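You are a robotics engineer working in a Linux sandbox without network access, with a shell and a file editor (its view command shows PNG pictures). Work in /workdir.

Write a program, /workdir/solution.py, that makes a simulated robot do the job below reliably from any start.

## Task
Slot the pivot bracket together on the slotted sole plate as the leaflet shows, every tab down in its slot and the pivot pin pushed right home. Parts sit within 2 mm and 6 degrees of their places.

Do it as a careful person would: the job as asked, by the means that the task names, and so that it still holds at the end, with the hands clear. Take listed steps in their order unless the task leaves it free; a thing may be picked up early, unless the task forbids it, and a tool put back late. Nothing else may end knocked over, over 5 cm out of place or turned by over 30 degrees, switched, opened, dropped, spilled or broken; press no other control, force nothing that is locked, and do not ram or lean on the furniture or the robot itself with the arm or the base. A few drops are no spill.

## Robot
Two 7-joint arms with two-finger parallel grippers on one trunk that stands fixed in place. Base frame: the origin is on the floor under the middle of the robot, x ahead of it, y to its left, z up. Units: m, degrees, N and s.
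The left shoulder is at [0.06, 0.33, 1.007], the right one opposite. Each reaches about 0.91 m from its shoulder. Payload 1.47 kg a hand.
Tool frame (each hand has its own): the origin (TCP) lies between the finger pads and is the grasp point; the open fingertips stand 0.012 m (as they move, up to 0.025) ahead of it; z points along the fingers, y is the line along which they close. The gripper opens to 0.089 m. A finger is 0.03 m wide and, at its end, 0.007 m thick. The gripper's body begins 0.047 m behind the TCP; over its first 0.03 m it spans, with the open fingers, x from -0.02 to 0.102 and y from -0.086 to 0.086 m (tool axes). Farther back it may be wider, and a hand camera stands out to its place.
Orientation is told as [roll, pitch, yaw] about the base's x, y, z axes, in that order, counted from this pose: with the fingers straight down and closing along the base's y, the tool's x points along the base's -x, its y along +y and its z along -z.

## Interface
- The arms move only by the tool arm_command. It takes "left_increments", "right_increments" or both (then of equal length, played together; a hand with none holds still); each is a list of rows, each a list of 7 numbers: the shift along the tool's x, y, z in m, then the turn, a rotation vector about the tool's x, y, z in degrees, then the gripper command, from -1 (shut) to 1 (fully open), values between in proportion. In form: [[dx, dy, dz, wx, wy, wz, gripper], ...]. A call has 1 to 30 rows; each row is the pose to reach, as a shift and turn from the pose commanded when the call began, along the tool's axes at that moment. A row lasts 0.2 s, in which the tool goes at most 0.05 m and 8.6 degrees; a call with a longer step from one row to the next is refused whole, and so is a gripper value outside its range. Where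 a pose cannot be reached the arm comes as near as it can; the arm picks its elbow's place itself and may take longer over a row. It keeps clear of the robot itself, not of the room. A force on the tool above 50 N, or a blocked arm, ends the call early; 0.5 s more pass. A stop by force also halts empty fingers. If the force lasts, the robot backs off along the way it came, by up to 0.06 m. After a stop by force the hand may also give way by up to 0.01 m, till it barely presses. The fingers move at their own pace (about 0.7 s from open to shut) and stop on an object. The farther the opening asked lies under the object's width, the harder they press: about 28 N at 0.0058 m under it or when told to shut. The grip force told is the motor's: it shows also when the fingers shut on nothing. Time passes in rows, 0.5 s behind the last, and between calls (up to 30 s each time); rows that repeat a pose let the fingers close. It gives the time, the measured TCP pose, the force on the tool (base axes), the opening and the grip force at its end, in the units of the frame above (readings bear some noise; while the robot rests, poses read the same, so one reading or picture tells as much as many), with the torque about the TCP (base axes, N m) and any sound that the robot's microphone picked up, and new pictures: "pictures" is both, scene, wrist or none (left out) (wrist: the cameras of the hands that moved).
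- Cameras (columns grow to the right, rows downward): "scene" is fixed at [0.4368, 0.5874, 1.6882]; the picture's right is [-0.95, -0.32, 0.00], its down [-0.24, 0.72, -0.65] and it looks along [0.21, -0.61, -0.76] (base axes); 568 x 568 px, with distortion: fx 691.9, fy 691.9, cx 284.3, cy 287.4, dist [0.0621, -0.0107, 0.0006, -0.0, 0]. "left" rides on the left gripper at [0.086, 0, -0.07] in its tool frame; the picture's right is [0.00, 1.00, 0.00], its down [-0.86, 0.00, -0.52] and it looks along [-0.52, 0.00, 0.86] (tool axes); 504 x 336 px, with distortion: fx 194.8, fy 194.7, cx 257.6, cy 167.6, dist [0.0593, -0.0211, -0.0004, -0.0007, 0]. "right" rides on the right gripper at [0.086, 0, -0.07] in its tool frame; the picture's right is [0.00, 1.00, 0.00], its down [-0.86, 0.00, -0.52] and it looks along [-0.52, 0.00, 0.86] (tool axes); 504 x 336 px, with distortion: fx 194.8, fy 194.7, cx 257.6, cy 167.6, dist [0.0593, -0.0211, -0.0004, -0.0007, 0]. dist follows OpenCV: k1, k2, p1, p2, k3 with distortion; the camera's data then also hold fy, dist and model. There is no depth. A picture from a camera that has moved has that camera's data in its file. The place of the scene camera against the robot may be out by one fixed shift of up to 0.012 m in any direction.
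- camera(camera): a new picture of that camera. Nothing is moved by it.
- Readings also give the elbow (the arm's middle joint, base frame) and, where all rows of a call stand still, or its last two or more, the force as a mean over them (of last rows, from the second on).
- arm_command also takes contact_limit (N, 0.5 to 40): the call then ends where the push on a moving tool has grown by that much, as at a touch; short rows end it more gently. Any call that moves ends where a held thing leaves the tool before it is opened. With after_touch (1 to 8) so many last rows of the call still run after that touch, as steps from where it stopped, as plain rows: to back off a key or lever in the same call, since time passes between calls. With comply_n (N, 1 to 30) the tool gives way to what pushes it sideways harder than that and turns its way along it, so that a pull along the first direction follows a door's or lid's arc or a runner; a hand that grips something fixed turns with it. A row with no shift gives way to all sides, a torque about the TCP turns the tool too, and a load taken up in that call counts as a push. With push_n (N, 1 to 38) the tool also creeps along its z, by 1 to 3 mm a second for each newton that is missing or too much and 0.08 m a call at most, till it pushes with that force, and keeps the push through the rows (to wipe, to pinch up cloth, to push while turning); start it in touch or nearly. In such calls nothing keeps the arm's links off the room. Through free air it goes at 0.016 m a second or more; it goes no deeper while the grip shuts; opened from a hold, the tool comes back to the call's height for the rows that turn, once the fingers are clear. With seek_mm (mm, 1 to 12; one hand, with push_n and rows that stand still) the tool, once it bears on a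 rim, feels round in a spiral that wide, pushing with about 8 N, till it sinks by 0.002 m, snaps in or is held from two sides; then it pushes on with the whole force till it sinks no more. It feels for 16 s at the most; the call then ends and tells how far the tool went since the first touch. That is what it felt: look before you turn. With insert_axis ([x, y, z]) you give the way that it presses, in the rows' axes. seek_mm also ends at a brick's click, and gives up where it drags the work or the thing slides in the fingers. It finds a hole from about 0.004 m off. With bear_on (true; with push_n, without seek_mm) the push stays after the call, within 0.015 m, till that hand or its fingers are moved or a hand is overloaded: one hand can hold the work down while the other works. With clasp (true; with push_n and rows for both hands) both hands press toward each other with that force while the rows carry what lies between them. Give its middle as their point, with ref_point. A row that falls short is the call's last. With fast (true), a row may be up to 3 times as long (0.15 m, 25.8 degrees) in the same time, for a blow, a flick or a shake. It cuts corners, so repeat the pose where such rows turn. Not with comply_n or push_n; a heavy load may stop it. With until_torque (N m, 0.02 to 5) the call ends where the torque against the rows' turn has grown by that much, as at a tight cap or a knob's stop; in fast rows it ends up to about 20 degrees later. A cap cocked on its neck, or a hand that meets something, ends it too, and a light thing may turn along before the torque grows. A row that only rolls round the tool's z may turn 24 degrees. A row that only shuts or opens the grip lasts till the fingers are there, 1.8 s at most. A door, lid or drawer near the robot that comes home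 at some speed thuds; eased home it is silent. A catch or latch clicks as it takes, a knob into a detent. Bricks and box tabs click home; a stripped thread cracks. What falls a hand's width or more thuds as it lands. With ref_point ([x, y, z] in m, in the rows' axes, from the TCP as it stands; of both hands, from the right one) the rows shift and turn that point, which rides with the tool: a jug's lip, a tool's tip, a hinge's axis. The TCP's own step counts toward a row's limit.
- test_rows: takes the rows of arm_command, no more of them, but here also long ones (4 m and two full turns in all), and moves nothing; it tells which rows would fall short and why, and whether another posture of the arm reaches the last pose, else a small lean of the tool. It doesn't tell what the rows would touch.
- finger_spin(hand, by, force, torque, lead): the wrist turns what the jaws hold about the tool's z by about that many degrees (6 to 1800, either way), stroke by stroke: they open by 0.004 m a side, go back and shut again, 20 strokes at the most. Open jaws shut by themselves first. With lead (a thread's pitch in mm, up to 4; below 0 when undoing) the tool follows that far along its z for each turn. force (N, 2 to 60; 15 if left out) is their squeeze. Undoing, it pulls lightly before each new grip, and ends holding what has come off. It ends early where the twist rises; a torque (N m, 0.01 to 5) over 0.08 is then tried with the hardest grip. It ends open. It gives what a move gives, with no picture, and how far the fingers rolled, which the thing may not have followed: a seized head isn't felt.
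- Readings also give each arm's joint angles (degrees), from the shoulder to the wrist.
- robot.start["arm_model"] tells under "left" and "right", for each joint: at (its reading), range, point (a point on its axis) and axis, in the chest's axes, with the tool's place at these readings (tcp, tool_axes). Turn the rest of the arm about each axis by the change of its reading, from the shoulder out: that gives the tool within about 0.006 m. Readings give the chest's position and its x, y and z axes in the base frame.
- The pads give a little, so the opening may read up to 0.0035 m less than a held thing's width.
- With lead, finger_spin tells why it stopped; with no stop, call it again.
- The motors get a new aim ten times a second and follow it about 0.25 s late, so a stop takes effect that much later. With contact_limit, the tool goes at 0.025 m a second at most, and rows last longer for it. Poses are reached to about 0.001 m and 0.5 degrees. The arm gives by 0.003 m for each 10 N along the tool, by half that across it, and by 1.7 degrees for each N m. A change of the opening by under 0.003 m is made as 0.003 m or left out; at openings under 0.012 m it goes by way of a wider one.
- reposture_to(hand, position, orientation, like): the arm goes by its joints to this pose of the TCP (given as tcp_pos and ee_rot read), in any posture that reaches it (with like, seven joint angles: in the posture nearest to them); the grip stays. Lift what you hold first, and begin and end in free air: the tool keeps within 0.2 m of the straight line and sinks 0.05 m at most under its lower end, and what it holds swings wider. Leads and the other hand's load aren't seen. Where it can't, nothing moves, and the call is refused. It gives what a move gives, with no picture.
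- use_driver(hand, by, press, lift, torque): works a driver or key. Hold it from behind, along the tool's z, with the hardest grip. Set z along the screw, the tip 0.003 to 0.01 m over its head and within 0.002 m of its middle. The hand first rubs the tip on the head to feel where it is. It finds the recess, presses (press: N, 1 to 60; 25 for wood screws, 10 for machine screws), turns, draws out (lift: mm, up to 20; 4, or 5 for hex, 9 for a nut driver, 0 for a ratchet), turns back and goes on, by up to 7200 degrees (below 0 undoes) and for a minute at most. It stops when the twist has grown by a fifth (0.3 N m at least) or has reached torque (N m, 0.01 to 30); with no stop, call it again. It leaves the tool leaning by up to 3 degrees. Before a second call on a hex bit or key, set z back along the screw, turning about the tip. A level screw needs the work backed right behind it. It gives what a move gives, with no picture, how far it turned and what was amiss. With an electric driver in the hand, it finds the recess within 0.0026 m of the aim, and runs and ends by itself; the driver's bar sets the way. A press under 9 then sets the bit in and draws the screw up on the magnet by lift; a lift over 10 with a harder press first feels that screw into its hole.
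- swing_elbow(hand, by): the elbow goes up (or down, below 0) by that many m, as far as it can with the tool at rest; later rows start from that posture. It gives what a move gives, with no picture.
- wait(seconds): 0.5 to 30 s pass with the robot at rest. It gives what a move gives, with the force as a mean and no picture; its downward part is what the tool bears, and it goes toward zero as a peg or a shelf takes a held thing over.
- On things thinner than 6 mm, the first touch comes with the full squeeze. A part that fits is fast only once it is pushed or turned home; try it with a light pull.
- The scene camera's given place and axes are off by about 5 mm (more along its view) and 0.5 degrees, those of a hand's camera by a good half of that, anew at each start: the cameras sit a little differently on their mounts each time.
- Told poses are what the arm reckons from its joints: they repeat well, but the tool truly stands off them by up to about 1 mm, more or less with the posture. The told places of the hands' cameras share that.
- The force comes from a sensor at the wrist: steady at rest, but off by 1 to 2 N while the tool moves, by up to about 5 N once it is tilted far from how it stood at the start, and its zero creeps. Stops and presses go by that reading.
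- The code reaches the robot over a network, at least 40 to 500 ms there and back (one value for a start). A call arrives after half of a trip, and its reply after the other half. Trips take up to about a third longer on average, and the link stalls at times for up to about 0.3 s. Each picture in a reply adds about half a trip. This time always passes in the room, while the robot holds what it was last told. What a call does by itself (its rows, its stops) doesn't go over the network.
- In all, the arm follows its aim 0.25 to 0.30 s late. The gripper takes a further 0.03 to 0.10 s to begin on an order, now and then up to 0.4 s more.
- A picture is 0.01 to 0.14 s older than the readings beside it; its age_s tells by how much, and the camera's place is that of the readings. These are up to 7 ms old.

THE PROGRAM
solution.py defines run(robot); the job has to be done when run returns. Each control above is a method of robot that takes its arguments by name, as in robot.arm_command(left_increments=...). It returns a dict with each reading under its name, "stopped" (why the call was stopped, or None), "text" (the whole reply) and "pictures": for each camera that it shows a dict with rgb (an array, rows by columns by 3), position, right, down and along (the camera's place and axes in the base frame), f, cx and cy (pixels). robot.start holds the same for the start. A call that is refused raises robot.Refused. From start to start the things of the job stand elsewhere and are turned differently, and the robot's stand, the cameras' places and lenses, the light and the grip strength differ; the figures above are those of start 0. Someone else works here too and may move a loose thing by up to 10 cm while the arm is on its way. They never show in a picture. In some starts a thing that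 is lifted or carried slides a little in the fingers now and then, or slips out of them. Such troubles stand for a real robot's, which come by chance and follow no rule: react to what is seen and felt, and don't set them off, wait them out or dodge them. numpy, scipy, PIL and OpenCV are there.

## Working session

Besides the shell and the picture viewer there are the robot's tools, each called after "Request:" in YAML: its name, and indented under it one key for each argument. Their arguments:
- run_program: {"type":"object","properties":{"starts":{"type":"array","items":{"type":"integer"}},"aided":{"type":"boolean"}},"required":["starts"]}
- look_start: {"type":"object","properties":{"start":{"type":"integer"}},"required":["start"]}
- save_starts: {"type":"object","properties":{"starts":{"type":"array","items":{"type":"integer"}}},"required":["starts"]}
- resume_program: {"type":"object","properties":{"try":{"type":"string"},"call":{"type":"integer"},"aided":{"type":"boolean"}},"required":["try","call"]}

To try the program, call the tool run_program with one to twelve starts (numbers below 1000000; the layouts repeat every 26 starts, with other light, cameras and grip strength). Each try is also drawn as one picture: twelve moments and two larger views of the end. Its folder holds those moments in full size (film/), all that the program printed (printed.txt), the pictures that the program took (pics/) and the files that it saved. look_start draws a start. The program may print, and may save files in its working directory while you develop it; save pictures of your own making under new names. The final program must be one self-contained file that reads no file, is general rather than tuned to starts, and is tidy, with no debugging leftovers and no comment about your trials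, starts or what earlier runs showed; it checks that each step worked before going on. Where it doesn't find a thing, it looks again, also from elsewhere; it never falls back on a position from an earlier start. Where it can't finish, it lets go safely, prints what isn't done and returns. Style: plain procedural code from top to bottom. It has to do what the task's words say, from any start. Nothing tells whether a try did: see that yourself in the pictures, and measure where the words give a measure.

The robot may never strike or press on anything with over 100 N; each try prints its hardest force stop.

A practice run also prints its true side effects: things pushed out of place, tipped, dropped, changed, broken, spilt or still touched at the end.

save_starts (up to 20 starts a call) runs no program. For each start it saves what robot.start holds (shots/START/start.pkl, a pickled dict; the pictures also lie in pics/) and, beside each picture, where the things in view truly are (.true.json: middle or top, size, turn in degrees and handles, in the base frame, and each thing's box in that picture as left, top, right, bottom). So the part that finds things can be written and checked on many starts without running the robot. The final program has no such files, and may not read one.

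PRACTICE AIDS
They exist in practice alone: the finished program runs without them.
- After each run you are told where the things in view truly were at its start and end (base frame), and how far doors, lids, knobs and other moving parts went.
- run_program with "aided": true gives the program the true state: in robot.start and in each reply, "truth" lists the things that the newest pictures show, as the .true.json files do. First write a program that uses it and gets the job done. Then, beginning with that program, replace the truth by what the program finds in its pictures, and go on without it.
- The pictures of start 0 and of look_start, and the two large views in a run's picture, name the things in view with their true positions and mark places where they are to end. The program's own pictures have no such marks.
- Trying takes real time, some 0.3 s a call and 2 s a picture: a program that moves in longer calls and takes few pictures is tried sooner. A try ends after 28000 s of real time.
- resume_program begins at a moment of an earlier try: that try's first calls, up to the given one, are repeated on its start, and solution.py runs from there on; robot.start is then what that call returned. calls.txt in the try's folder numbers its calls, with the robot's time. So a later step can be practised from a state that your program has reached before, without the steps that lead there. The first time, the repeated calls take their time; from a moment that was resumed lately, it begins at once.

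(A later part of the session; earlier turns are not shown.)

View /workdir/v/a.png

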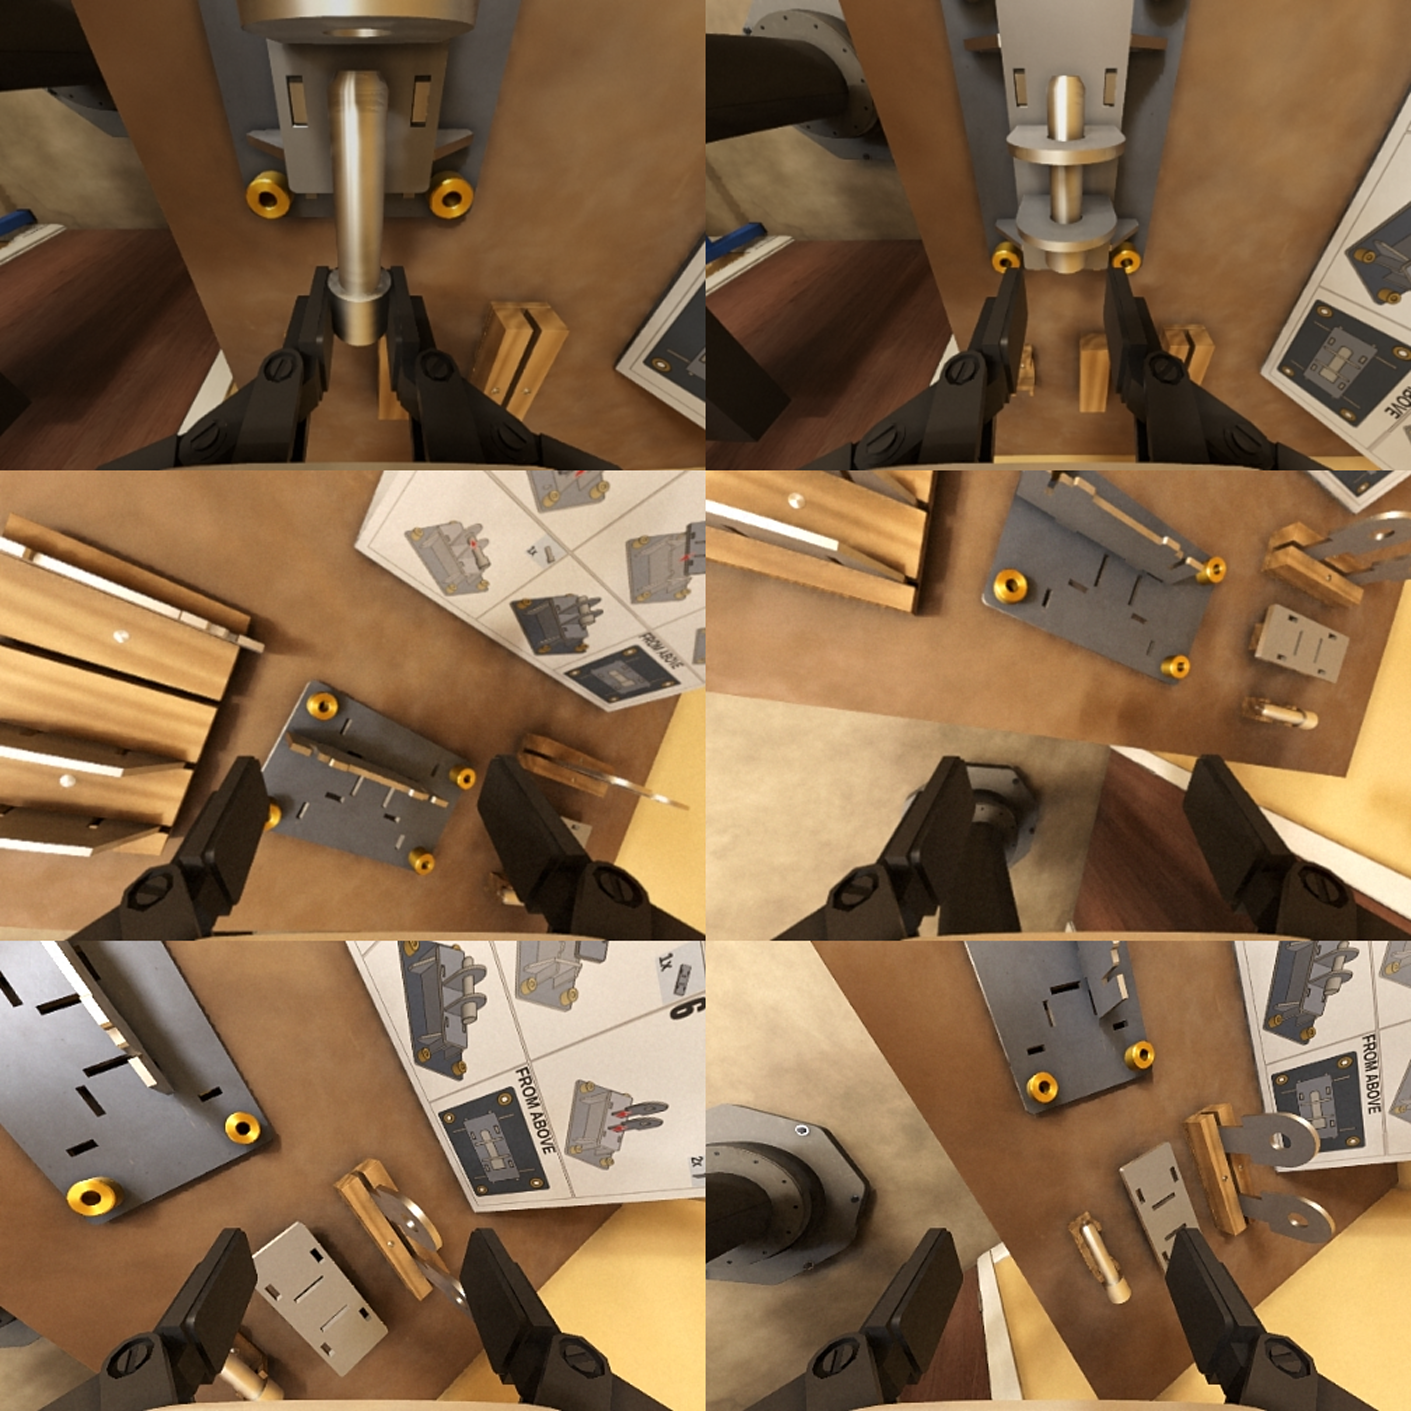

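Request:
run_program:
  starts: [0,1,4,6,7,9,10,11,12,13,14,15]
  aided: true

```text
start 0: the program ran to its end; ended at 853 s after 510 calls; force stops 0; side effects: none; picture: runs/024_start0/film.png
truly, at the start (base frame, m): slotted sole plate middle [0.733, -0.075, 0.743], turned -100.0 degrees; long rib middle [0.71, 0.195, 0.771], turned -90.0 degrees; sloped cross rib middle [0.61, 0.195, 0.769], turned -90.0 degrees; round-topped cheek plate middle [0.765, -0.247, 0.799], turned -90.0 degrees; long rib middle [0.76, 0.195, 0.771], turned -90.0 degrees; sloped cross rib middle [0.66, 0.195, 0.769], turned -90.0 degrees; round-topped cheek plate middle [0.765, -0.333, 0.799], turned -90.0 degrees; narrow deck plate middle [0.67, -0.29, 0.765], turned -90.0 degrees; threaded weld boss middle [0.586, 0.064, 0.75], turned 154.0 degrees; threaded weld boss middle [0.612, -0.049, 0.75], turned 84.0 degrees; threaded weld boss middle [0.555, -0.119, 0.75], turned -117.0 degrees; threaded weld boss middle [0.557, -0.165, 0.75], turned 4.0 degrees; pivot pin middle [0.584, -0.29, 0.764], turned 0.0 degrees; blue stop pin middle [0.587, 0.516, 0.768], turned -90.0 degrees; blue stop pin middle [0.587, 0.46, 0.768], turned -90.0 degrees; orange star knob middle [0.57, 0.585, 0.754], turned 0.0 degrees
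truly, at the end (base frame, m): slotted sole plate middle [0.677, -0.018, 0.743], turned -100.0 degrees; long rib middle [0.699, -0.021, 0.766], turned -100.0 degrees; sloped cross rib middle [0.667, -0.077, 0.764], turned -10.0 degrees; round-topped cheek plate middle [0.681, 0.003, 0.795], turned 170.0 degrees; long rib middle [0.655, -0.014, 0.766], turned -100.0 degrees; sloped cross rib middle [0.687, 0.041, 0.764], turned -10.0 degrees; round-topped cheek plate middle [0.674, -0.036, 0.795], turned -10.0 degrees; narrow deck plate middle [0.677, -0.017, 0.789], turned -100.0 degrees; threaded weld boss middle [0.61, -0.1, 0.751], turned 160.0 degrees; threaded weld boss middle [0.712, -0.118, 0.751], turned 67.0 degrees; threaded weld boss middle [0.641, 0.082, 0.751], turned -129.0 degrees; threaded weld boss middle [0.743, 0.064, 0.751], turned 23.0 degrees; pivot pin middle [0.677, -0.017, 0.821], turned -10.0 degrees
  side fit boss 2 0.92 48 [ 0.42 -0.   -1.97  0.   -1.98  0.  ]
  side fit long rib 2 0.71 334 [-0.57 -0.18 -6.39  0.09  0.09  0.17]
TROUBLE 578.6 a move was cut short (stopped in row 6 (right hand): the held thing left the tool)
  side fit cheek 2 0.81 76 [-0.4  -0.4  -5.78 -0.03 -0.36 -0.09]
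not done: []

start 1: the program ran to its end; ended at 437 s after 244 calls; force stops 0; side effects: none; picture: runs/024_start1/film.png
truly, at the start (base frame, m): slotted sole plate middle [0.687, -0.093, 0.743], turned 93.0 degrees; long rib middle [0.71, 0.145, 0.771], turned -90.0 degrees; sloped cross rib middle [0.61, 0.145, 0.769], turned -90.0 degrees; round-topped cheek plate middle [0.765, -0.297, 0.799], turned -90.0 degrees; long rib middle [0.76, 0.145, 0.771], turned -90.0 degrees; sloped cross rib middle [0.66, 0.145, 0.769], turned -90.0 degrees; round-topped cheek plate middle [0.765, -0.383, 0.799], turned -90.0 degrees; narrow deck plate middle [0.67, -0.34, 0.765], turned -90.0 degrees; threaded weld boss middle [0.797, 0.06, 0.75], turned 103.0 degrees; threaded weld boss middle [0.58, -0.076, 0.75], turned 3.0 degrees; threaded weld boss middle [0.544, 0.038, 0.75], turned 19.0 degrees; threaded weld boss middle [0.832, -0.441, 0.75], turned 148.0 degrees; pivot pin middle [0.584, -0.34, 0.764], turned 0.0 degrees; blue stop pin middle [0.587, 0.354, 0.768], turned -90.0 degrees; blue stop pin middle [0.643, 0.354, 0.768], turned -90.0 degrees
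truly, at the end (base frame, m): slotted sole plate middle [0.631, -0.094, 0.743], turned 94.0 degrees; long rib middle [0.71, 0.145, 0.771], turned -90.0 degrees; sloped cross rib middle [0.61, 0.145, 0.769], turned -90.0 degrees; round-topped cheek plate middle [0.765, -0.297, 0.799], turned -90.0 degrees; sloped cross rib middle [0.66, 0.145, 0.769], turned -90.0 degrees; round-topped cheek plate middle [0.765, -0.383, 0.799], turned -90.0 degrees; narrow deck plate middle [0.67, -0.34, 0.765], turned -90.0 degrees; threaded weld boss middle [0.689, -0.183, 0.751], turned -8.0 degrees; threaded weld boss middle [0.573, -0.006, 0.751], turned 23.0 degrees; pivot pin middle [0.584, -0.34, 0.764], turned 0.0 degrees; blue stop pin middle [0.643, 0.354, 0.768], turned -90.0 degrees; short frame tube middle [0.76, 0.351, 0.752], turned 0.0 degrees
TROUBLE 237.9 a move was cut short (stopped in row 5 (left hand): the held thing left the tool)
  inspect [0.574 0.035 0.744] 3 0.75 234
TROUBLE 317.1 the fingers missed the boss
  inspect [0.797 0.06  0.744] 2 0.79 242
TROUBLE 430.8 a pin is not to be seen
not done: ['boss', 'boss', 'long rib', 'long rib', 'cross rib', 'cross rib', 'deck', 'cheek', 'cheek', 'pin']

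start 4: the program ran to its end; ended at 758 s after 427 calls; force stops 0; side effects: none; picture: runs/024_start4/film.png
truly, at the start (base frame, m): slotted sole plate middle [0.7, -0.12, 0.743], turned 68.0 degrees; long rib middle [0.71, 0.145, 0.771], turned -90.0 degrees; sloped cross rib middle [0.61, 0.145, 0.769], turned -90.0 degrees; round-topped cheek plate middle [0.765, -0.297, 0.799], turned -90.0 degrees; long rib middle [0.76, 0.145, 0.771], turned -90.0 degrees; sloped cross rib middle [0.66, 0.145, 0.769], turned -90.0 degrees; round-topped cheek plate middle [0.765, -0.383, 0.799], turned -90.0 degrees; narrow deck plate middle [0.67, -0.34, 0.765], turned -90.0 degrees; threaded weld boss middle [0.544, -0.235, 0.75], turned -105.0 degrees; threaded weld boss middle [0.55, 0.108, 0.75], turned -34.0 degrees; threaded weld boss middle [0.558, -0.013, 0.75], turned -173.0 degrees; threaded weld boss middle [0.632, 0.04, 0.75], turned -119.0 degrees; pivot pin middle [0.584, -0.34, 0.764], turned 0.0 degrees; blue stop pin middle [0.587, 0.354, 0.768], turned -90.0 degrees; blue stop pin middle [0.643, 0.354, 0.768], turned -90.0 degrees; blue stop pin middle [0.587, 0.41, 0.768], turned -90.0 degrees
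truly, at the end (base frame, m): slotted sole plate middle [0.624, -0.091, 0.743], turned 88.0 degrees; long rib middle [0.601, -0.09, 0.766], turned -92.0 degrees; sloped cross rib middle [0.622, -0.151, 0.763], turned 178.0 degrees; round-topped cheek plate middle [0.625, -0.07, 0.795], turned 178.0 degrees; long rib middle [0.646, -0.092, 0.766], turned -92.0 degrees; sloped cross rib middle [0.626, -0.031, 0.763], turned -2.0 degrees; round-topped cheek plate middle [0.624, -0.11, 0.795], turned -2.0 degrees; narrow deck plate middle [0.624, -0.091, 0.789], turned 88.0 degrees; threaded weld boss middle [0.673, -0.185, 0.751], turned -107.0 degrees; threaded weld boss middle [0.679, -0.001, 0.751], turned -50.0 degrees; threaded weld boss middle [0.569, -0.182, 0.751], turned -155.0 degrees; threaded weld boss middle [0.575, 0.002, 0.751], turned -121.0 degrees; pivot pin middle [0.624, -0.091, 0.821], turned -1.0 degrees; short frame tube middle [0.76, 0.351, 0.752], turned 0.0 degrees
not done: []

start 6: the program ran to its end; ended at 813 s after 459 calls; force stops 0; side effects: ram boss on the floor; picture: runs/024_start6/film.png
truly, at the start (base frame, m): slotted sole plate middle [0.676, -0.064, 0.743], turned -92.0 degrees; long rib middle [0.71, 0.195, 0.771], turned -90.0 degrees; sloped cross rib middle [0.61, 0.195, 0.769], turned -90.0 degrees; round-topped cheek plate middle [0.765, -0.247, 0.799], turned -90.0 degrees; long rib middle [0.76, 0.195, 0.771], turned -90.0 degrees; sloped cross rib middle [0.66, 0.195, 0.769], turned -90.0 degrees; round-topped cheek plate middle [0.765, -0.333, 0.799], turned -90.0 degrees; narrow deck plate middle [0.67, -0.29, 0.765], turned -90.0 degrees; threaded weld boss middle [0.543,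 0.166, 0.75], turned -3.0 degrees; threaded weld boss middle [0.566, -0.144, 0.75], turned -179.0 degrees; threaded weld boss middle [0.545, -0.038, 0.75], turned 2.0 degrees; threaded weld boss middle [0.563, 0.036, 0.75], turned 74.0 degrees; pivot pin middle [0.584, -0.29, 0.764], turned 0.0 degrees
truly, at the end (base frame, m): slotted sole plate middle [0.66, -0.037, 0.743], turned -91.0 degrees; long rib middle [0.638, -0.036, 0.766], turned -91.0 degrees; sloped cross rib middle [0.659, -0.097, 0.764], turned -1.0 degrees; round-topped cheek plate middle [0.661, -0.016, 0.795], turned 179.0 degrees; long rib middle [0.683, -0.037, 0.766], turned -91.0 degrees; sloped cross rib middle [0.662, 0.023, 0.763], turned -1.0 degrees; round-topped cheek plate middle [0.66, -0.056, 0.795], turned -1.0 degrees; narrow deck plate middle [0.66, -0.036, 0.789], turned -91.0 degrees; threaded weld boss middle [0.555, 0.557, 0.752], turned -91.0 degrees; threaded weld boss middle [0.993, 0.102, 0.752], turned 29.0 degrees; threaded weld boss middle [0.715, 0.054, 0.751], turned 87.0 degrees; pivot pin middle [0.661, -0.036, 0.821], turned -1.0 degrees; blue stop pin middle [0.587, 0.404, 0.768], turned -90.0 degrees; blue stop pin middle [0.587, 0.46, 0.768], turned -90.0 degrees; blue stop pin middle [0.643, 0.404, 0.768], turned -90.0 degrees; blue stop pin middle [0.587, 0.516, 0.768], turned -90.0 degrees
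TROUBLE 306.9 the fingers missed the boss
  inspect [ 0.554 -0.101  0.745] 2 0.82 233
not done: []

start 7: the program ran to its end; ended at 713 s after 558 calls; force stops 0; side effects: flush door leaf is still touched; picture: runs/024_start7/film.png
truly, at the start (base frame, m): slotted sole plate middle [0.692, 0.03, 0.743], turned -91.0 degrees; long rib middle [0.71, 0.245, 0.771], turned -90.0 degrees; sloped cross rib middle [0.61, 0.245, 0.769], turned -90.0 degrees; round-topped cheek plate middle [0.765, -0.197, 0.799], turned -90.0 degrees; long rib middle [0.76, 0.245, 0.771], turned -90.0 degrees; sloped cross rib middle [0.66, 0.245, 0.769], turned -90.0 degrees; round-topped cheek plate middle [0.765, -0.283, 0.799], turned -90.0 degrees; narrow deck plate middle [0.67, -0.24, 0.765], turned -90.0 degrees; threaded weld boss middle [0.545, -0.092, 0.75], turned -90.0 degrees; threaded weld boss middle [0.549, 0.087, 0.75], turned -31.0 degrees; threaded weld boss middle [0.816, -0.068, 0.75], turned 63.0 degrees; threaded weld boss middle [0.56, -0.148, 0.75], turned 148.0 degrees; pivot pin middle [0.584, -0.24, 0.764], turned 0.0 degrees; blue stop pin middle [0.587, 0.454, 0.768], turned -90.0 degrees; blue stop pin middle [0.643, 0.454, 0.768], turned -90.0 degrees; blue stop pin middle [0.587, 0.51, 0.768], turned -90.0 degrees
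truly, at the end (base frame, m): slotted sole plate middle [0.656, 0.03, 0.743], turned -91.0 degrees; long rib middle [0.633, 0.03, 0.766], turned -91.0 degrees; sloped cross rib middle [0.654, -0.03, 0.763], turned -1.0 degrees; round-topped cheek plate middle [0.656, 0.05, 0.795], turned 179.0 degrees; long rib middle [0.678, 0.03, 0.766], turned -91.0 degrees; sloped cross rib middle [0.656, 0.09, 0.763], turned -1.0 degrees; round-topped cheek plate middle [0.655, 0.01, 0.795], turned 179.0 degrees; narrow deck plate middle [0.656, 0.03, 0.789], turned -91.0 degrees; threaded weld boss middle [0.705, -0.063, 0.751], turned -91.0 degrees; threaded weld boss middle [0.709, 0.121, 0.751], turned -17.0 degrees; threaded weld boss middle [0.601, -0.061, 0.751], turned 90.0 degrees; threaded weld boss middle [0.605, 0.123, 0.751], turned 147.0 degrees; pivot pin middle [0.584, -0.24, 0.764], turned 0.0 degrees; blue stop pin middle [0.587, 0.454, 0.768], turned -90.0 degrees; blue stop pin middle [0.587, 0.51, 0.768], turned -90.0 degrees; blue stop pin middle [0.643, 0.454, 0.768], turned -90.0 degrees
  side fit cheek 2 0.84 152 [-1.88 -0.34 -5.78 -0.09  1.56  0.03]
TROUBLE 600.9 the cheek would not go in
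TROUBLE 709.5 a move was cut short (stopped in row 17 (right hand): the arm was blocked)
TROUBLE 711.4 a move was cut short (stopped in row 3 (right hand): the arm was blocked (forearm on something outside))
TROUBLE 712.5 a move was cut short (stopped in row 3 (right hand): the arm was blocked)
not done: ['pin']

start 9: the program ran to its end; ended at 617 s after 425 calls; force stops 0; side effects: none; picture: runs/024_start9/film.png
truly, at the start (base frame, m): slotted sole plate middle [0.697, -0.056, 0.743], turned -113.0 degrees; long rib middle [0.71, 0.195, 0.771], turned -90.0 degrees; sloped cross rib middle [0.61, 0.195, 0.769], turned -90.0 degrees; round-topped cheek plate middle [0.765, -0.247, 0.799], turned -90.0 degrees; long rib middle [0.76, 0.195, 0.771], turned -90.0 degrees; sloped cross rib middle [0.66, 0.195, 0.769], turned -90.0 degrees; round-topped cheek plate middle [0.765, -0.333, 0.799], turned -90.0 degrees; narrow deck plate middle [0.67, -0.29, 0.765], turned -90.0 degrees; threaded weld boss middle [0.555, -0.166, 0.75], turned -13.0 degrees; threaded weld boss middle [0.543, 0.284, 0.75], turned -133.0 degrees; threaded weld boss middle [0.516, -0.116, 0.75], turned 25.0 degrees; threaded weld boss middle [0.535, -0.004, 0.75], turned 132.0 degrees; pivot pin middle [0.584, -0.29, 0.764], turned 0.0 degrees; blue stop pin middle [0.587, 0.404, 0.768], turned -90.0 degrees; blue stop pin middle [0.643, 0.404, 0.768], turned -90.0 degrees; blue stop pin middle [0.587, 0.46, 0.768], turned -90.0 degrees
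truly, at the end (base frame, m): slotted sole plate middle [0.64, -0.028, 0.743], turned -94.0 degrees; long rib middle [0.617, -0.027, 0.766], turned -94.0 degrees; sloped cross rib middle [0.636, -0.088, 0.763], turned -4.0 degrees; round-topped cheek plate middle [0.638, -0.047, 0.795], turned 176.0 degrees; long rib middle [0.662, -0.03, 0.766], turned -94.0 degrees; sloped cross rib middle [0.644, 0.032, 0.763], turned -4.0 degrees; round-topped cheek plate middle [0.641, -0.008, 0.795], turned -4.0 degrees; narrow deck plate middle [0.64, -0.028, 0.789], turned -94.0 degrees; threaded weld boss middle [0.581, -0.117, 0.751], turned 13.0 degrees; threaded weld boss middle [0.593, 0.066, 0.751], turned 178.0 degrees; threaded weld boss middle [0.697, 0.06, 0.751], turned 52.0 degrees; threaded weld boss middle [0.686, -0.124, 0.751], turned 115.0 degrees; pivot pin middle [0.64, -0.028, 0.821], turned -5.0 degrees; blue stop pin middle [0.587, 0.404, 0.768], turned -90.0 degrees; blue stop pin middle [0.587, 0.46, 0.768], turned -90.0 degrees; blue stop pin middle [0.643, 0.404, 0.768], turned -90.0 degrees
TROUBLE 531.0 the cheek does not seem to sit right
not done: []

start 10: the program ran to its end; ended at 346 s after 183 calls; force stops 0; side effects: none; picture: runs/024_start10/film.png
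truly, at the start (base frame, m): slotted sole plate middle [0.714, -0.141, 0.743], turned -71.0 degrees; long rib middle [0.71, 0.095, 0.771], turned -90.0 degrees; sloped cross rib middle [0.61, 0.095, 0.769], turned -90.0 degrees; round-topped cheek plate middle [0.765, -0.347, 0.799], turned -90.0 degrees; long rib middle [0.76, 0.095, 0.771], turned -90.0 degrees; sloped cross rib middle [0.66, 0.095, 0.769], turned -90.0 degrees; round-topped cheek plate middle [0.765, -0.433, 0.799], turned -90.0 degrees; narrow deck plate middle [0.67, -0.39, 0.765], turned -90.0 degrees; threaded weld boss middle [0.877, 0.073, 0.75], turned 32.0 degrees; threaded weld boss middle [0.555, -0.21, 0.75], turned 69.0 degrees; threaded weld boss middle [0.557, 0.155, 0.75], turned -48.0 degrees; threaded weld boss middle [0.572, -0.272, 0.75], turned -100.0 degrees; pivot pin middle [0.584, -0.39, 0.764], turned 0.0 degrees; blue stop pin middle [0.587, 0.304, 0.768], turned -90.0 degrees; blue stop pin middle [0.643, 0.304, 0.768], turned -90.0 degrees; blue stop pin middle [0.587, 0.36, 0.768], turned -90.0 degrees
truly, at the end (base frame, m): slotted sole plate middle [0.639, -0.14, 0.743], turned -70.0 degrees; long rib middle [0.71, 0.095, 0.771], turned -90.0 degrees; sloped cross rib middle [0.61, 0.095, 0.769], turned -90.0 degrees; round-topped cheek plate middle [0.765, -0.347, 0.799], turned -90.0 degrees; long rib middle [0.76, 0.095, 0.771], turned -90.0 degrees; sloped cross rib middle [0.66, 0.095, 0.769], turned -90.0 degrees; round-topped cheek plate middle [0.765, -0.433, 0.799], turned -90.0 degrees; narrow deck plate middle [0.67, -0.39, 0.765], turned -90.0 degrees; threaded weld boss middle [0.877, 0.073, 0.75], turned 32.0 degrees; threaded weld boss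 middle [0.538, -0.285, 0.75], turned 67.0 degrees; threaded weld boss middle [0.558, -0.071, 0.751], turned -58.0 degrees; threaded weld boss middle [0.621, -0.245, 0.751], turned -37.0 degrees; pivot pin middle [0.584, -0.39, 0.764], turned 0.0 degrees; short frame tube middle [0.76, 0.301, 0.752], turned 0.0 degrees
TROUBLE 228.7 the boss is not where it was
  inspect [ 0.538 -0.284  0.744] 1 0.83 237
TROUBLE 339.5 a pin is not to be seen
not done: ['boss', 'boss', 'long rib', 'long rib', 'cross rib', 'cross rib', 'deck', 'cheek', 'cheek', 'pin']

start 11: the program ran to its end; ended at 679 s after 453 calls; force stops 0; side effects: none; picture: runs/024_start11/film.png
truly, at the start (base frame, m): slotted sole plate middle [0.728, -0.058, 0.743], turned -73.0 degrees; long rib middle [0.71, 0.195, 0.771], turned -90.0 degrees; sloped cross rib middle [0.61, 0.195, 0.769], turned -90.0 degrees; round-topped cheek plate middle [0.765, -0.247, 0.799], turned -90.0 degrees; long rib middle [0.76, 0.195, 0.771], turned -90.0 degrees; sloped cross rib middle [0.66, 0.195, 0.769], turned -90.0 degrees; round-topped cheek plate middle [0.765, -0.333, 0.799], turned -90.0 degrees; narrow deck plate middle [0.67, -0.29, 0.765], turned -90.0 degrees; threaded weld boss middle [0.725, 0.305, 0.75], turned -107.0 degrees; threaded weld boss middle [0.554, -0.093, 0.75], turned -62.0 degrees; threaded weld boss middle [0.564, -0.205, 0.75], turned 36.0 degrees; threaded weld boss middle [0.596, -0.411, 0.75], turned 116.0 degrees; pivot pin middle [0.584, -0.29, 0.764], turned 0.0 degrees; blue stop pin middle [0.587, 0.404, 0.768], turned -90.0 degrees; blue stop pin middle [0.643, 0.404, 0.768], turned -90.0 degrees; blue stop pin middle [0.587, 0.46, 0.768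], turned -90.0 degrees
truly, at the end (base frame, m): slotted sole plate middle [0.672, -0.018, 0.743], turned -80.0 degrees; long rib middle [0.65, -0.022, 0.766], turned -79.0 degrees; sloped cross rib middle [0.683, -0.077, 0.764], turned 10.0 degrees; round-topped cheek plate middle [0.668, 0.003, 0.795], turned -170.0 degrees; long rib middle [0.694, -0.014, 0.766], turned -79.0 degrees; sloped cross rib middle [0.66, 0.041, 0.763], turned 10.0 degrees; round-topped cheek plate middle [0.675, -0.037, 0.795], turned 11.0 degrees; narrow deck plate middle [0.671, -0.017, 0.789], turned -80.0 degrees; threaded weld boss middle [0.604, 0.063, 0.751], turned -171.0 degrees; threaded weld boss middle [0.706, 0.081, 0.751], turned -66.0 degrees; threaded weld boss middle [0.637, -0.118, 0.751], turned 73.0 degrees; threaded weld boss middle [0.739, -0.099, 0.751], turned 171.0 degrees; pivot pin middle [0.672, -0.017, 0.821], turned 10.0 degrees; blue stop pin middle [0.643, 0.404, 0.768], turned -90.0 degrees; short frame tube middle [0.76, 0.401, 0.752], turned 0.0 degrees; short frame tube middle [0.76, 0.463, 0.752], turned 0.0 degrees
  inspect [ 0.572 -0.202  0.745] 30 0.52 229
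TROUBLE 178.9 the boss is not where it was
  inspect [ 0.564 -0.204  0.744] 1 0.83 236
  side fit cross rib 2 0.76 116 [-0.32 -0.57 -8.55  0.01 -0.16 -0.05]
not done: []

start 12: the program ran to its end; ended at 689 s after 433 calls; force stops 0; side effects: none; picture: runs/024_start12/film.png
truly, at the start (base frame, m): slotted sole plate middle [0.706, -0.028, 0.743], turned -107.0 degrees; long rib middle [0.71, 0.195, 0.771], turned -90.0 degrees; sloped cross rib middle [0.61, 0.195, 0.769], turned -90.0 degrees; round-topped cheek plate middle [0.765, -0.247, 0.799], turned -90.0 degrees; long rib middle [0.76, 0.195, 0.771], turned -90.0 degrees; sloped cross rib middle [0.66, 0.195, 0.769], turned -90.0 degrees; round-topped cheek plate middle [0.765, -0.333, 0.799], turned -90.0 degrees; narrow deck plate middle [0.67, -0.29, 0.765], turned -90.0 degrees; threaded weld boss middle [0.851, 0.026, 0.75], turned -90.0 degrees; threaded weld boss middle [0.567, 0.225, 0.75], turned 13.0 degrees; threaded weld boss middle [0.546, 0.044, 0.75], turned 4.0 degrees; threaded weld boss middle [0.616, -0.183, 0.75], turned 82.0 degrees; pivot pin middle [0.584, -0.29, 0.764], turned 0.0 degrees; blue stop pin middle [0.587, 0.516, 0.768], turned -90.0 degrees; orange star knob middle [0.57, 0.585, 0.754], turned 0.0 degrees; blue stop pin middle [0.587, 0.46, 0.768], turned -90.0 degrees
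truly, at the end (base frame, m): slotted sole plate middle [0.629, -0.028, 0.743], turned -107.0 degrees; long rib middle [0.608, -0.021, 0.766], turned -107.0 degrees; sloped cross rib middle [0.611, -0.085, 0.763], turned -17.0 degrees; round-topped cheek plate middle [0.624, -0.046, 0.795], turned 163.0 degrees; long rib middle [0.651, -0.034, 0.766], turned -107.0 degrees; sloped cross rib middle [0.647, 0.029, 0.763], turned -17.0 degrees; round-topped cheek plate middle [0.636, -0.008, 0.795], turned -17.0 degrees; narrow deck plate middle [0.629, -0.027, 0.789], turned -107.0 degrees; threaded weld boss middle [0.707, 0.044, 0.751], turned -93.0 degrees; threaded weld boss middle [0.607, 0.076, 0.751], turned -46.0 degrees; threaded weld boss middle [0.552, -0.1, 0.751], turned -27.0 degrees; threaded weld boss middle [0.652, -0.132, 0.751], turned 80.0 degrees; pivot pin middle [0.63, -0.027, 0.821], turned -17.0 degrees; blue stop pin middle [0.643, 0.404, 0.768], turned -90.0 degrees; short frame tube middle [0.76, 0.401, 0.752], turned 0.0 degrees; short frame tube middle [0.76, 0.463, 0.752], turned 0.0 degrees
TROUBLE 217.4 the boss could not be put in (stopped in row 1 (left hand): the held thing left the tool)
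  inspect [0.607 0.075 0.746] 2 0.8 236
  side fit long rib 2 0.71 356 [ 0.36 -0.01 -5.75  0.13  0.02 -0.03]
not done: []

start 13: the program ran to its end; ended at 780 s after 395 calls; force stops 0; side effects: none; picture: runs/024_start13/film.png
truly, at the start (base frame, m): slotted sole plate middle [0.7, -0.047, 0.743], turned -86.0 degrees; long rib middle [0.71, 0.195, 0.771], turned -90.0 degrees; sloped cross rib middle [0.61, 0.195, 0.769], turned -90.0 degrees; round-topped cheek plate middle [0.765, -0.247, 0.799], turned -90.0 degrees; long rib middle [0.76, 0.195, 0.771], turned -90.0 degrees; sloped cross rib middle [0.66, 0.195, 0.769], turned -90.0 degrees; round-topped cheek plate middle [0.765, -0.333, 0.799], turned -90.0 degrees; narrow deck plate middle [0.67, -0.29, 0.765], turned -90.0 degrees; threaded weld boss middle [0.588, -0.024, 0.75], turned 139.0 degrees; threaded weld boss middle [0.804, 0.117, 0.75], turned 143.0 degrees; threaded weld boss middle [0.572, -0.163, 0.75], turned -124.0 degrees; threaded weld boss middle [0.562, 0.082, 0.75], turned 78.0 degrees; pivot pin middle [0.584, -0.29, 0.764], turned 0.0 degrees; blue stop pin middle [0.587, 0.516, 0.768], turned -90.0 degrees; orange star knob middle [0.57, 0.585, 0.754], turned 0.0 degrees; blue stop pin middle [0.587, 0.46, 0.768], turned -90.0 degrees
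truly, at the end (base frame, m): slotted sole plate middle [0.642, -0.02, 0.743], turned -107.0 degrees; long rib middle [0.621, -0.014, 0.766], turned -107.0 degrees; sloped cross rib middle [0.625, -0.077, 0.763], turned -17.0 degrees; round-topped cheek plate middle [0.765, -0.247, 0.799], turned -90.0 degrees; long rib middle [0.664, -0.027, 0.766], turned -107.0 degrees; sloped cross rib middle [0.66, 0.037, 0.763], turned -17.0 degrees; round-topped cheek plate middle [0.087, -0.199, 0.048], turned 87.0 degrees; narrow deck plate middle [0.643, -0.021, 0.789], turned -107.0 degrees; threaded weld boss middle [0.665, -0.123, 0.751], turned 118.0 degrees; threaded weld boss middle [0.619, 0.083, 0.751], turned 99.0 degrees; threaded weld boss middle [0.719, 0.053, 0.751], turned -96.0 degrees; threaded weld boss middle [0.565, -0.093, 0.751], turned 61.0 degrees; pivot pin middle [0.585, -0.29, 0.764], turned 0.0 degrees; blue stop pin middle [0.587, 0.404, 0.768], turned -90.0 degrees; blue stop pin middle [0.587, 0.46, 0.768], turned -90.0 degrees; blue stop pin middle [0.643, 0.404, 0.768], turned -90.0 degrees
  side fit boss 2 0.76 54 [-0.33  0.17 -5.16 -0.    2.23 -0.  ]
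TROUBLE 651.6 a move was cut short (stopped in row 13 (right hand): the held thing left the tool)
TROUBLE 772.3 a cheek is not to be seen
not done: ['cheek', 'cheek', 'pin']

start 14: the program ran to its end; ended at 701 s after 415 calls; force stops 0; side effects: none; picture: runs/024_start14/film.png
truly, at the start (base frame, m): slotted sole plate middle [0.741, -0.087, 0.743], turned -150.0 degrees; long rib middle [0.71, 0.145, 0.771], turned -90.0 degrees; sloped cross rib middle [0.61, 0.145, 0.769], turned -90.0 degrees; round-topped cheek plate middle [0.765, -0.297, 0.799], turned -90.0 degrees; long rib middle [0.76, 0.145, 0.771], turned -90.0 degrees; sloped cross rib middle [0.66, 0.145, 0.769], turned -90.0 degrees; round-topped cheek plate middle [0.765, -0.383, 0.799], turned -90.0 degrees; narrow deck plate middle [0.67, -0.34, 0.765], turned -90.0 degrees; threaded weld boss middle [0.547, 0.135, 0.75], turned 37.0 degrees; threaded weld boss middle [0.548, -0.043, 0.75], turned 159.0 degrees; threaded weld boss middle [0.586, -0.235, 0.75], turned -95.0 degrees; threaded weld boss middle [0.578, -0.192, 0.75], turned 85.0 degrees; pivot pin middle [0.584, -0.34, 0.764], turned 0.0 degrees; blue stop pin middle [0.587, 0.466, 0.768], turned -90.0 degrees; orange star knob middle [0.57, 0.535, 0.754], turned 0.0 degrees; blue stop pin middle [0.587, 0.41, 0.768], turned -90.0 degrees
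truly, at the end (base frame, m): slotted sole plate middle [0.644, -0.062, 0.743], turned -172.0 degrees; long rib middle [0.641, -0.04, 0.766], turned 8.0 degrees; sloped cross rib middle [0.703, -0.053, 0.763], turned -82.0 degrees; round-topped cheek plate middle [0.664, -0.059, 0.795], turned -82.0 degrees; long rib middle [0.647, -0.084, 0.766], turned 9.0 degrees; sloped cross rib middle [0.584, -0.071, 0.763], turned -82.0 degrees; round-topped cheek plate middle [0.625, -0.065, 0.795], turned 98.0 degrees; narrow deck plate middle [0.644, -0.062, 0.789], turned 8.0 degrees; threaded weld boss middle [0.742, -0.101, 0.751], turned 15.0 degrees; threaded weld boss middle [0.545, -0.023, 0.751], turned 156.0 degrees; threaded weld boss middle [0.56, -0.126, 0.751], turned 5.0 degrees; threaded weld boss middle [0.727, 0.003, 0.751], turned 110.0 degrees; pivot pin middle [0.644, -0.062, 0.821], turned -82.0 degrees; short frame tube middle [0.76, 0.351, 0.752], turned 0.0 degrees
not done: []

start 15: the program crashed; ended at 278 s after 148 calls; force stops 0; side effects: flush door leaf is still touched; picture: runs/024_start15/film.png
truly, at the start (base frame, m): slotted sole plate middle [0.686, -0.065, 0.743], turned -106.0 degrees; long rib middle [0.71, 0.195, 0.771], turned -90.0 degrees; sloped cross rib middle [0.61, 0.195, 0.769], turned -90.0 degrees; round-topped cheek plate middle [0.765, -0.247, 0.799], turned -90.0 degrees; long rib middle [0.76, 0.195, 0.771], turned -90.0 degrees; sloped cross rib middle [0.66, 0.195, 0.769], turned -90.0 degrees; round-topped cheek plate middle [0.765, -0.333, 0.799], turned -90.0 degrees; narrow deck plate middle [0.67, -0.29, 0.765], turned -90.0 degrees; threaded weld boss middle [0.826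, -0.152, 0.75], turned 133.0 degrees; threaded weld boss middle [0.547, 0.027, 0.75], turned 161.0 degrees; threaded weld boss middle [0.528, -0.216, 0.75], turned -32.0 degrees; threaded weld boss middle [0.644, -0.412, 0.75], turned -44.0 degrees; pivot pin middle [0.584, -0.29, 0.764], turned 0.0 degrees
truly, at the end (base frame, m): slotted sole plate middle [0.63, -0.038, 0.743], turned -106.0 degrees; long rib middle [0.71, 0.195, 0.771], turned -90.0 degrees; sloped cross rib middle [0.61, 0.195, 0.769], turned -90.0 degrees; round-topped cheek plate middle [0.765, -0.247, 0.799], turned -90.0 degrees; long rib middle [0.76, 0.195, 0.771], turned -90.0 degrees; sloped cross rib middle [0.66, 0.195, 0.769], turned -90.0 degrees; round-topped cheek plate middle [0.765, -0.333, 0.799], turned -90.0 degrees; narrow deck plate middle [0.67, -0.29, 0.765], turned -90.0 degrees; threaded weld boss middle [0.826, -0.152, 0.75], turned 133.0 degrees; threaded weld boss middle [0.605, 0.065, 0.751], turned 131.0 degrees; threaded weld boss middle [0.528, -0.216, 0.75], turned -32.0 degrees; threaded weld boss middle [0.653, -0.141, 0.751], turned 0.0 degrees; pivot pin middle [0.584, -0.29, 0.764], turned 0.0 degrees; blue stop pin middle [0.587, 0.404, 0.768], turned -90.0 degrees; blue stop pin middle [0.587, 0.46, 0.768], turned -90.0 degrees; blue stop pin middle [0.643, 0.404, 0.768], turned -90.0 degrees
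TROUBLE 230.0 the boss is not where it was
TROUBLE 271.8 a move was cut short (stopped in row 3 (right hand): the arm was blocked (forearm on something outside))
TROUBLE 273.8 a move was cut short (stopped in row 2 (right hand): the arm was blocked (forearm on something outside))
TROUBLE 275.7 a move was cut short (stopped in row 2 (right hand): the arm was blocked)
Traceback (most recent call last):
  File "solution.py", line 1505, in run
    build()
    ~~~~~^^
  File "solution.py", line 1496, in build
    free_hands()
    ~~~~~~~~~~^^
  File "solution.py", line 1447, in free_hands
    move(hand, [within_reach(hand, raised(tool_pose(hand), 0.06))], step=0.015)
    ~~~~^^^^^^^^^^^^^^^^^^^^^^^^^^^^^^^^^^^^^^^^^^^^^^^^^^^^^^^^^^^^^^^^^^^^^^^
  File "solution.py", line 652, in move
    raise RuntimeError("a move was cut short (%s)" % stopped.split(";")[0])
RuntimeError: a move was cut short (stopped in row 2 (right hand): the arm was blocked)
```

```bash
cd /workdir && for s in 0 1 12 13; do echo "=== $s"; grep -n -B9 -A1 "TROUBLE.*left the tool" runs/024_start$s/log.txt | cut -c1-235; done
```

```text
=== 0
384-       569.6 r n16 [ 0.67  -0.292  0.821] e[-1.2 -0.1 -1.3] a0.3 F[0.1, -0.8, 0.1] T[0.13, 0.02, 0.0] w88.8 q7 -90 el-0.33 s0.537  
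385-      look #53 right
386-   part fit deck 0.81 357 [ 0.39  0.27  0.79 -0.   -0.   -0.  ]
387-       571.3 r n2 [ 0.67  -0.291  0.806] e[ 0.  -0.1 -0.3] a0.0 F[0.0, -0.6, -0.3] T[0.09, 0.01, 0.0] w74.0 q7 -90 el-0.33 s0.536  
388-       573.6 r n1 [ 0.67  -0.291  0.771] e[0.  0.1 0.6] a0.0 F[0.0, -0.4, -0.3] T[0.07, 0.01, 0.01] w74.0 q7 -91 el-0.33 s0.534 {'contact_limit': 6} 
389-       575.5 r n2 [ 0.67  -0.291  0.771] e[-0.1  0.   0.1] a0.1 F[0.4, -0.1, -0.4] T[-0.03, -0.04, 0.03] w59.5 q7 -91 el-0.33 s0.534  
390-   carry rise 41 end 18 len 280 of 273 2
391-       578.6 r n7 [ 0.67  -0.291  0.824] e[ 0.4 -0.2 -8.9] a0.3 F[-0.3, -0.5, -0.4] T[0.08, -0.03, 0.0] w12.7 q7 -90 el-0.33 s0.538  stopped in row 6 (right hand): the held thing left the tool; the commanded pose is now the measure
392-         >> stopped in row 6 (right hand) the held thing left the tool; the commanded pose is now the measured one
393:TROUBLE 578.6 a move was cut short (stopped in row 6 (right hand): the held thing left the tool)
394-       580.3 r n2 [ 0.67  -0.291  0.815] e[-0.2  0.  -0.2] a0.1 F[0.0, -0.5, -0.3] T[0.08, 0.01, 0.0] w20.8 q7 -90 el-0.33 s0.536  
=== 1
132-      look #28 left
133-   part fit boss 0.82 78 [-0.73  0.51 -0.31 -0.   -0.    0.  ]
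134-       231.5 l n2 [0.543 0.04  0.809] e[-0.1  0.1  0.2] a0.2 F[0.5, 0.7, 0.7] T[-0.09, 0.1, -0.01] w35.6 q7 4 el0.25 s0.468  
135-       233.6 l n2 [0.543 0.04  0.774] e[ 0.2 -0.1 -0.3] a0.2 F[0.5, 0.4, 0.7] T[-0.05, 0.08, 0.0] w35.6 q7 4 el0.24 s0.466 {'contact_limit': 6} 
136-       235.0 l n2 [0.543 0.039 0.773] e[-0.1 -0.1  0.1] a0.6 F[0.2, 0.4, 0.6] T[-0.05, 0.06, -0.01] w23.7 q7 5 el0.24 s0.467  
137-   carry rise 0 end 0 len 138 of 138 2
138-       236.3 l n3 [0.543 0.039 0.785] e[ 0.2 -0.1  0.3] a0.0 F[0.2, 0.4, -0.4] T[-0.07, 0.03, -0.01] w23.7 q7 5 el0.24 s0.466  
139-       237.9 l n5 [0.61  0.021 0.785] e[-6.9  2.   0.2] a0.3 F[0.5, 0.4, 0.8] T[-0.04, 0.09, 0.0] w0.0 q7 4 el0.23 s0.533  stopped in row 5 (left hand): the held thing left the tool; the commanded pose is now the measured one
140-         >> stopped in row 5 (left hand) the held thing left the tool; the commanded pose is now the measured one
141:TROUBLE 237.9 a move was cut short (stopped in row 5 (left hand): the held thing left the tool)
142-       239.5 l n5 [0.603 0.023 0.846] e[-0.2 -0.3  0.8] a0.0 F[0.6, 0.8, 0.6] T[-0.12, 0.11, -0.01] w0.0 q7 3 el0.24 s0.531  
=== 12
111-       212.6 l n3 [0.566 0.226 0.786] e[-0.1  0.  -0.7] a0.0 F[-0.1, -0.2, -0.7] T[0.03, -0.03, 0.01] w23.2 q7 14 el0.30 s0.420  
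112-       214.5 l n6 [0.538 0.138 0.786] e[ 0.7 -0.2 -0.8] a0.4 F[-0.1, -0.6, -0.9] T[0.07, -0.01, 0.0] w23.2 q7 -5 el0.29 s0.419  
113-       216.5 l n6 [0.607 0.076 0.786] e[0.3 0.3 0.7] a0.3 F[-0.3, -0.3, -0.4] T[0.01, -0.04, 0.03] w19.2 q7 -32 el0.28 s0.511  
114-      look #28 left
115-   held fit boss 0.22 38 [-1.13  0.07 -0.3  -0.01  1.03  0.  ]
116-   sole fit 0.7 259 [ 0.32 -0.2   0.16  0.09 -0.01 -0.04]
117-      feel 0 [ 0.   0.  11.7  0.1 -0.2  0.3] [0. 0. 0.] [0. 0. 0.]
118-       217.4 l n1 [0.607 0.076 0.784] e[-0.4  0.1  2.9] a0.3 F[-0.2, -0.2, -0.2] T[0.02, -0.04, 0.01] w0.0 q7 -32 el0.28 s0.510  stopped in row 1 (left hand): the held thing left the tool; the commanded pose is now the measured one
119-         >> stopped in row 1 (left hand) the held thing left the tool; the commanded pose is now the measured one
120:TROUBLE 217.4 the boss could not be put in (stopped in row 1 (left hand): the held thing left the tool)
121-       219.1 l n5 [0.607 0.076 0.847] e[-0.2  0.5  0.4] a0.1 F[-0.1, -0.1, -0.4] T[-0.01, -0.02, 0.01] w0.0 q7 -33 el0.28 s0.516  
=== 13
398-      look #54 right
399-   part fit cheek 0.72 110 [ 0.22  0.02  0.1  -0.   -0.    0.  ]
400-       641.2 r n2 [ 0.765 -0.333  0.87 ] e[-0.4  0.  -0.4] a0.2 F[-0.8, -0.2, -0.1] T[0.04, -0.12, -0.01] w15.6 q7 87 el-0.32 s0.639  
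401-       643.7 r n1 [ 0.765 -0.333  0.835] e[-0.   0.3  0.6] a0.2 F[-0.9, -0.2, -0.1] T[0.03, -0.14, 0.0] w15.6 q7 86 el-0.32 s0.634 {'contact_limit': 6} 
402-       645.3 r n2 [ 0.765 -0.333  0.836] e[ 0.  -0.1 -0.4] a0.0 F[-0.9, -0.2, -0.2] T[0.04, -0.14, 0.01] w4.7 q7 86 el-0.32 s0.635  
403-   carry rise 31 end 6 len 401 of 322 2
404-       648.1 r n7 [ 0.765 -0.333  0.894] e[-0.3 -0.4 -0.7] a0.0 F[-0.8, -0.3, -1.7] T[0.06, -0.12, 0.0] w4.7 q7 87 el-0.33 s0.644  
405-       651.6 r n13 [ 0.591 -0.234  0.894] e[ 0.6  0.  -0.5] a0.8 F[-0.6, -0.5, -0.2] T[0.07, -0.09, 0.01] w0.0 q7 63 el-0.30 s0.483  stopped in row 13 (right hand): the held thing left the tool; the commanded pose is now the measur
406-         >> stopped in row 13 (right hand) the held thing left the tool; the commanded pose is now the measured one
407:TROUBLE 651.6 a move was cut short (stopped in row 13 (right hand): the held thing left the tool)
408-       655.2 r n13 [ 0.44 -0.3   0.99] e[-0.1  0.  -0.4] a0.3 F[-0.9, -0.1, -0.2] T[0.01, -0.14, 0.0] w0.0 q7 1 el-0.34 s0.382  
```

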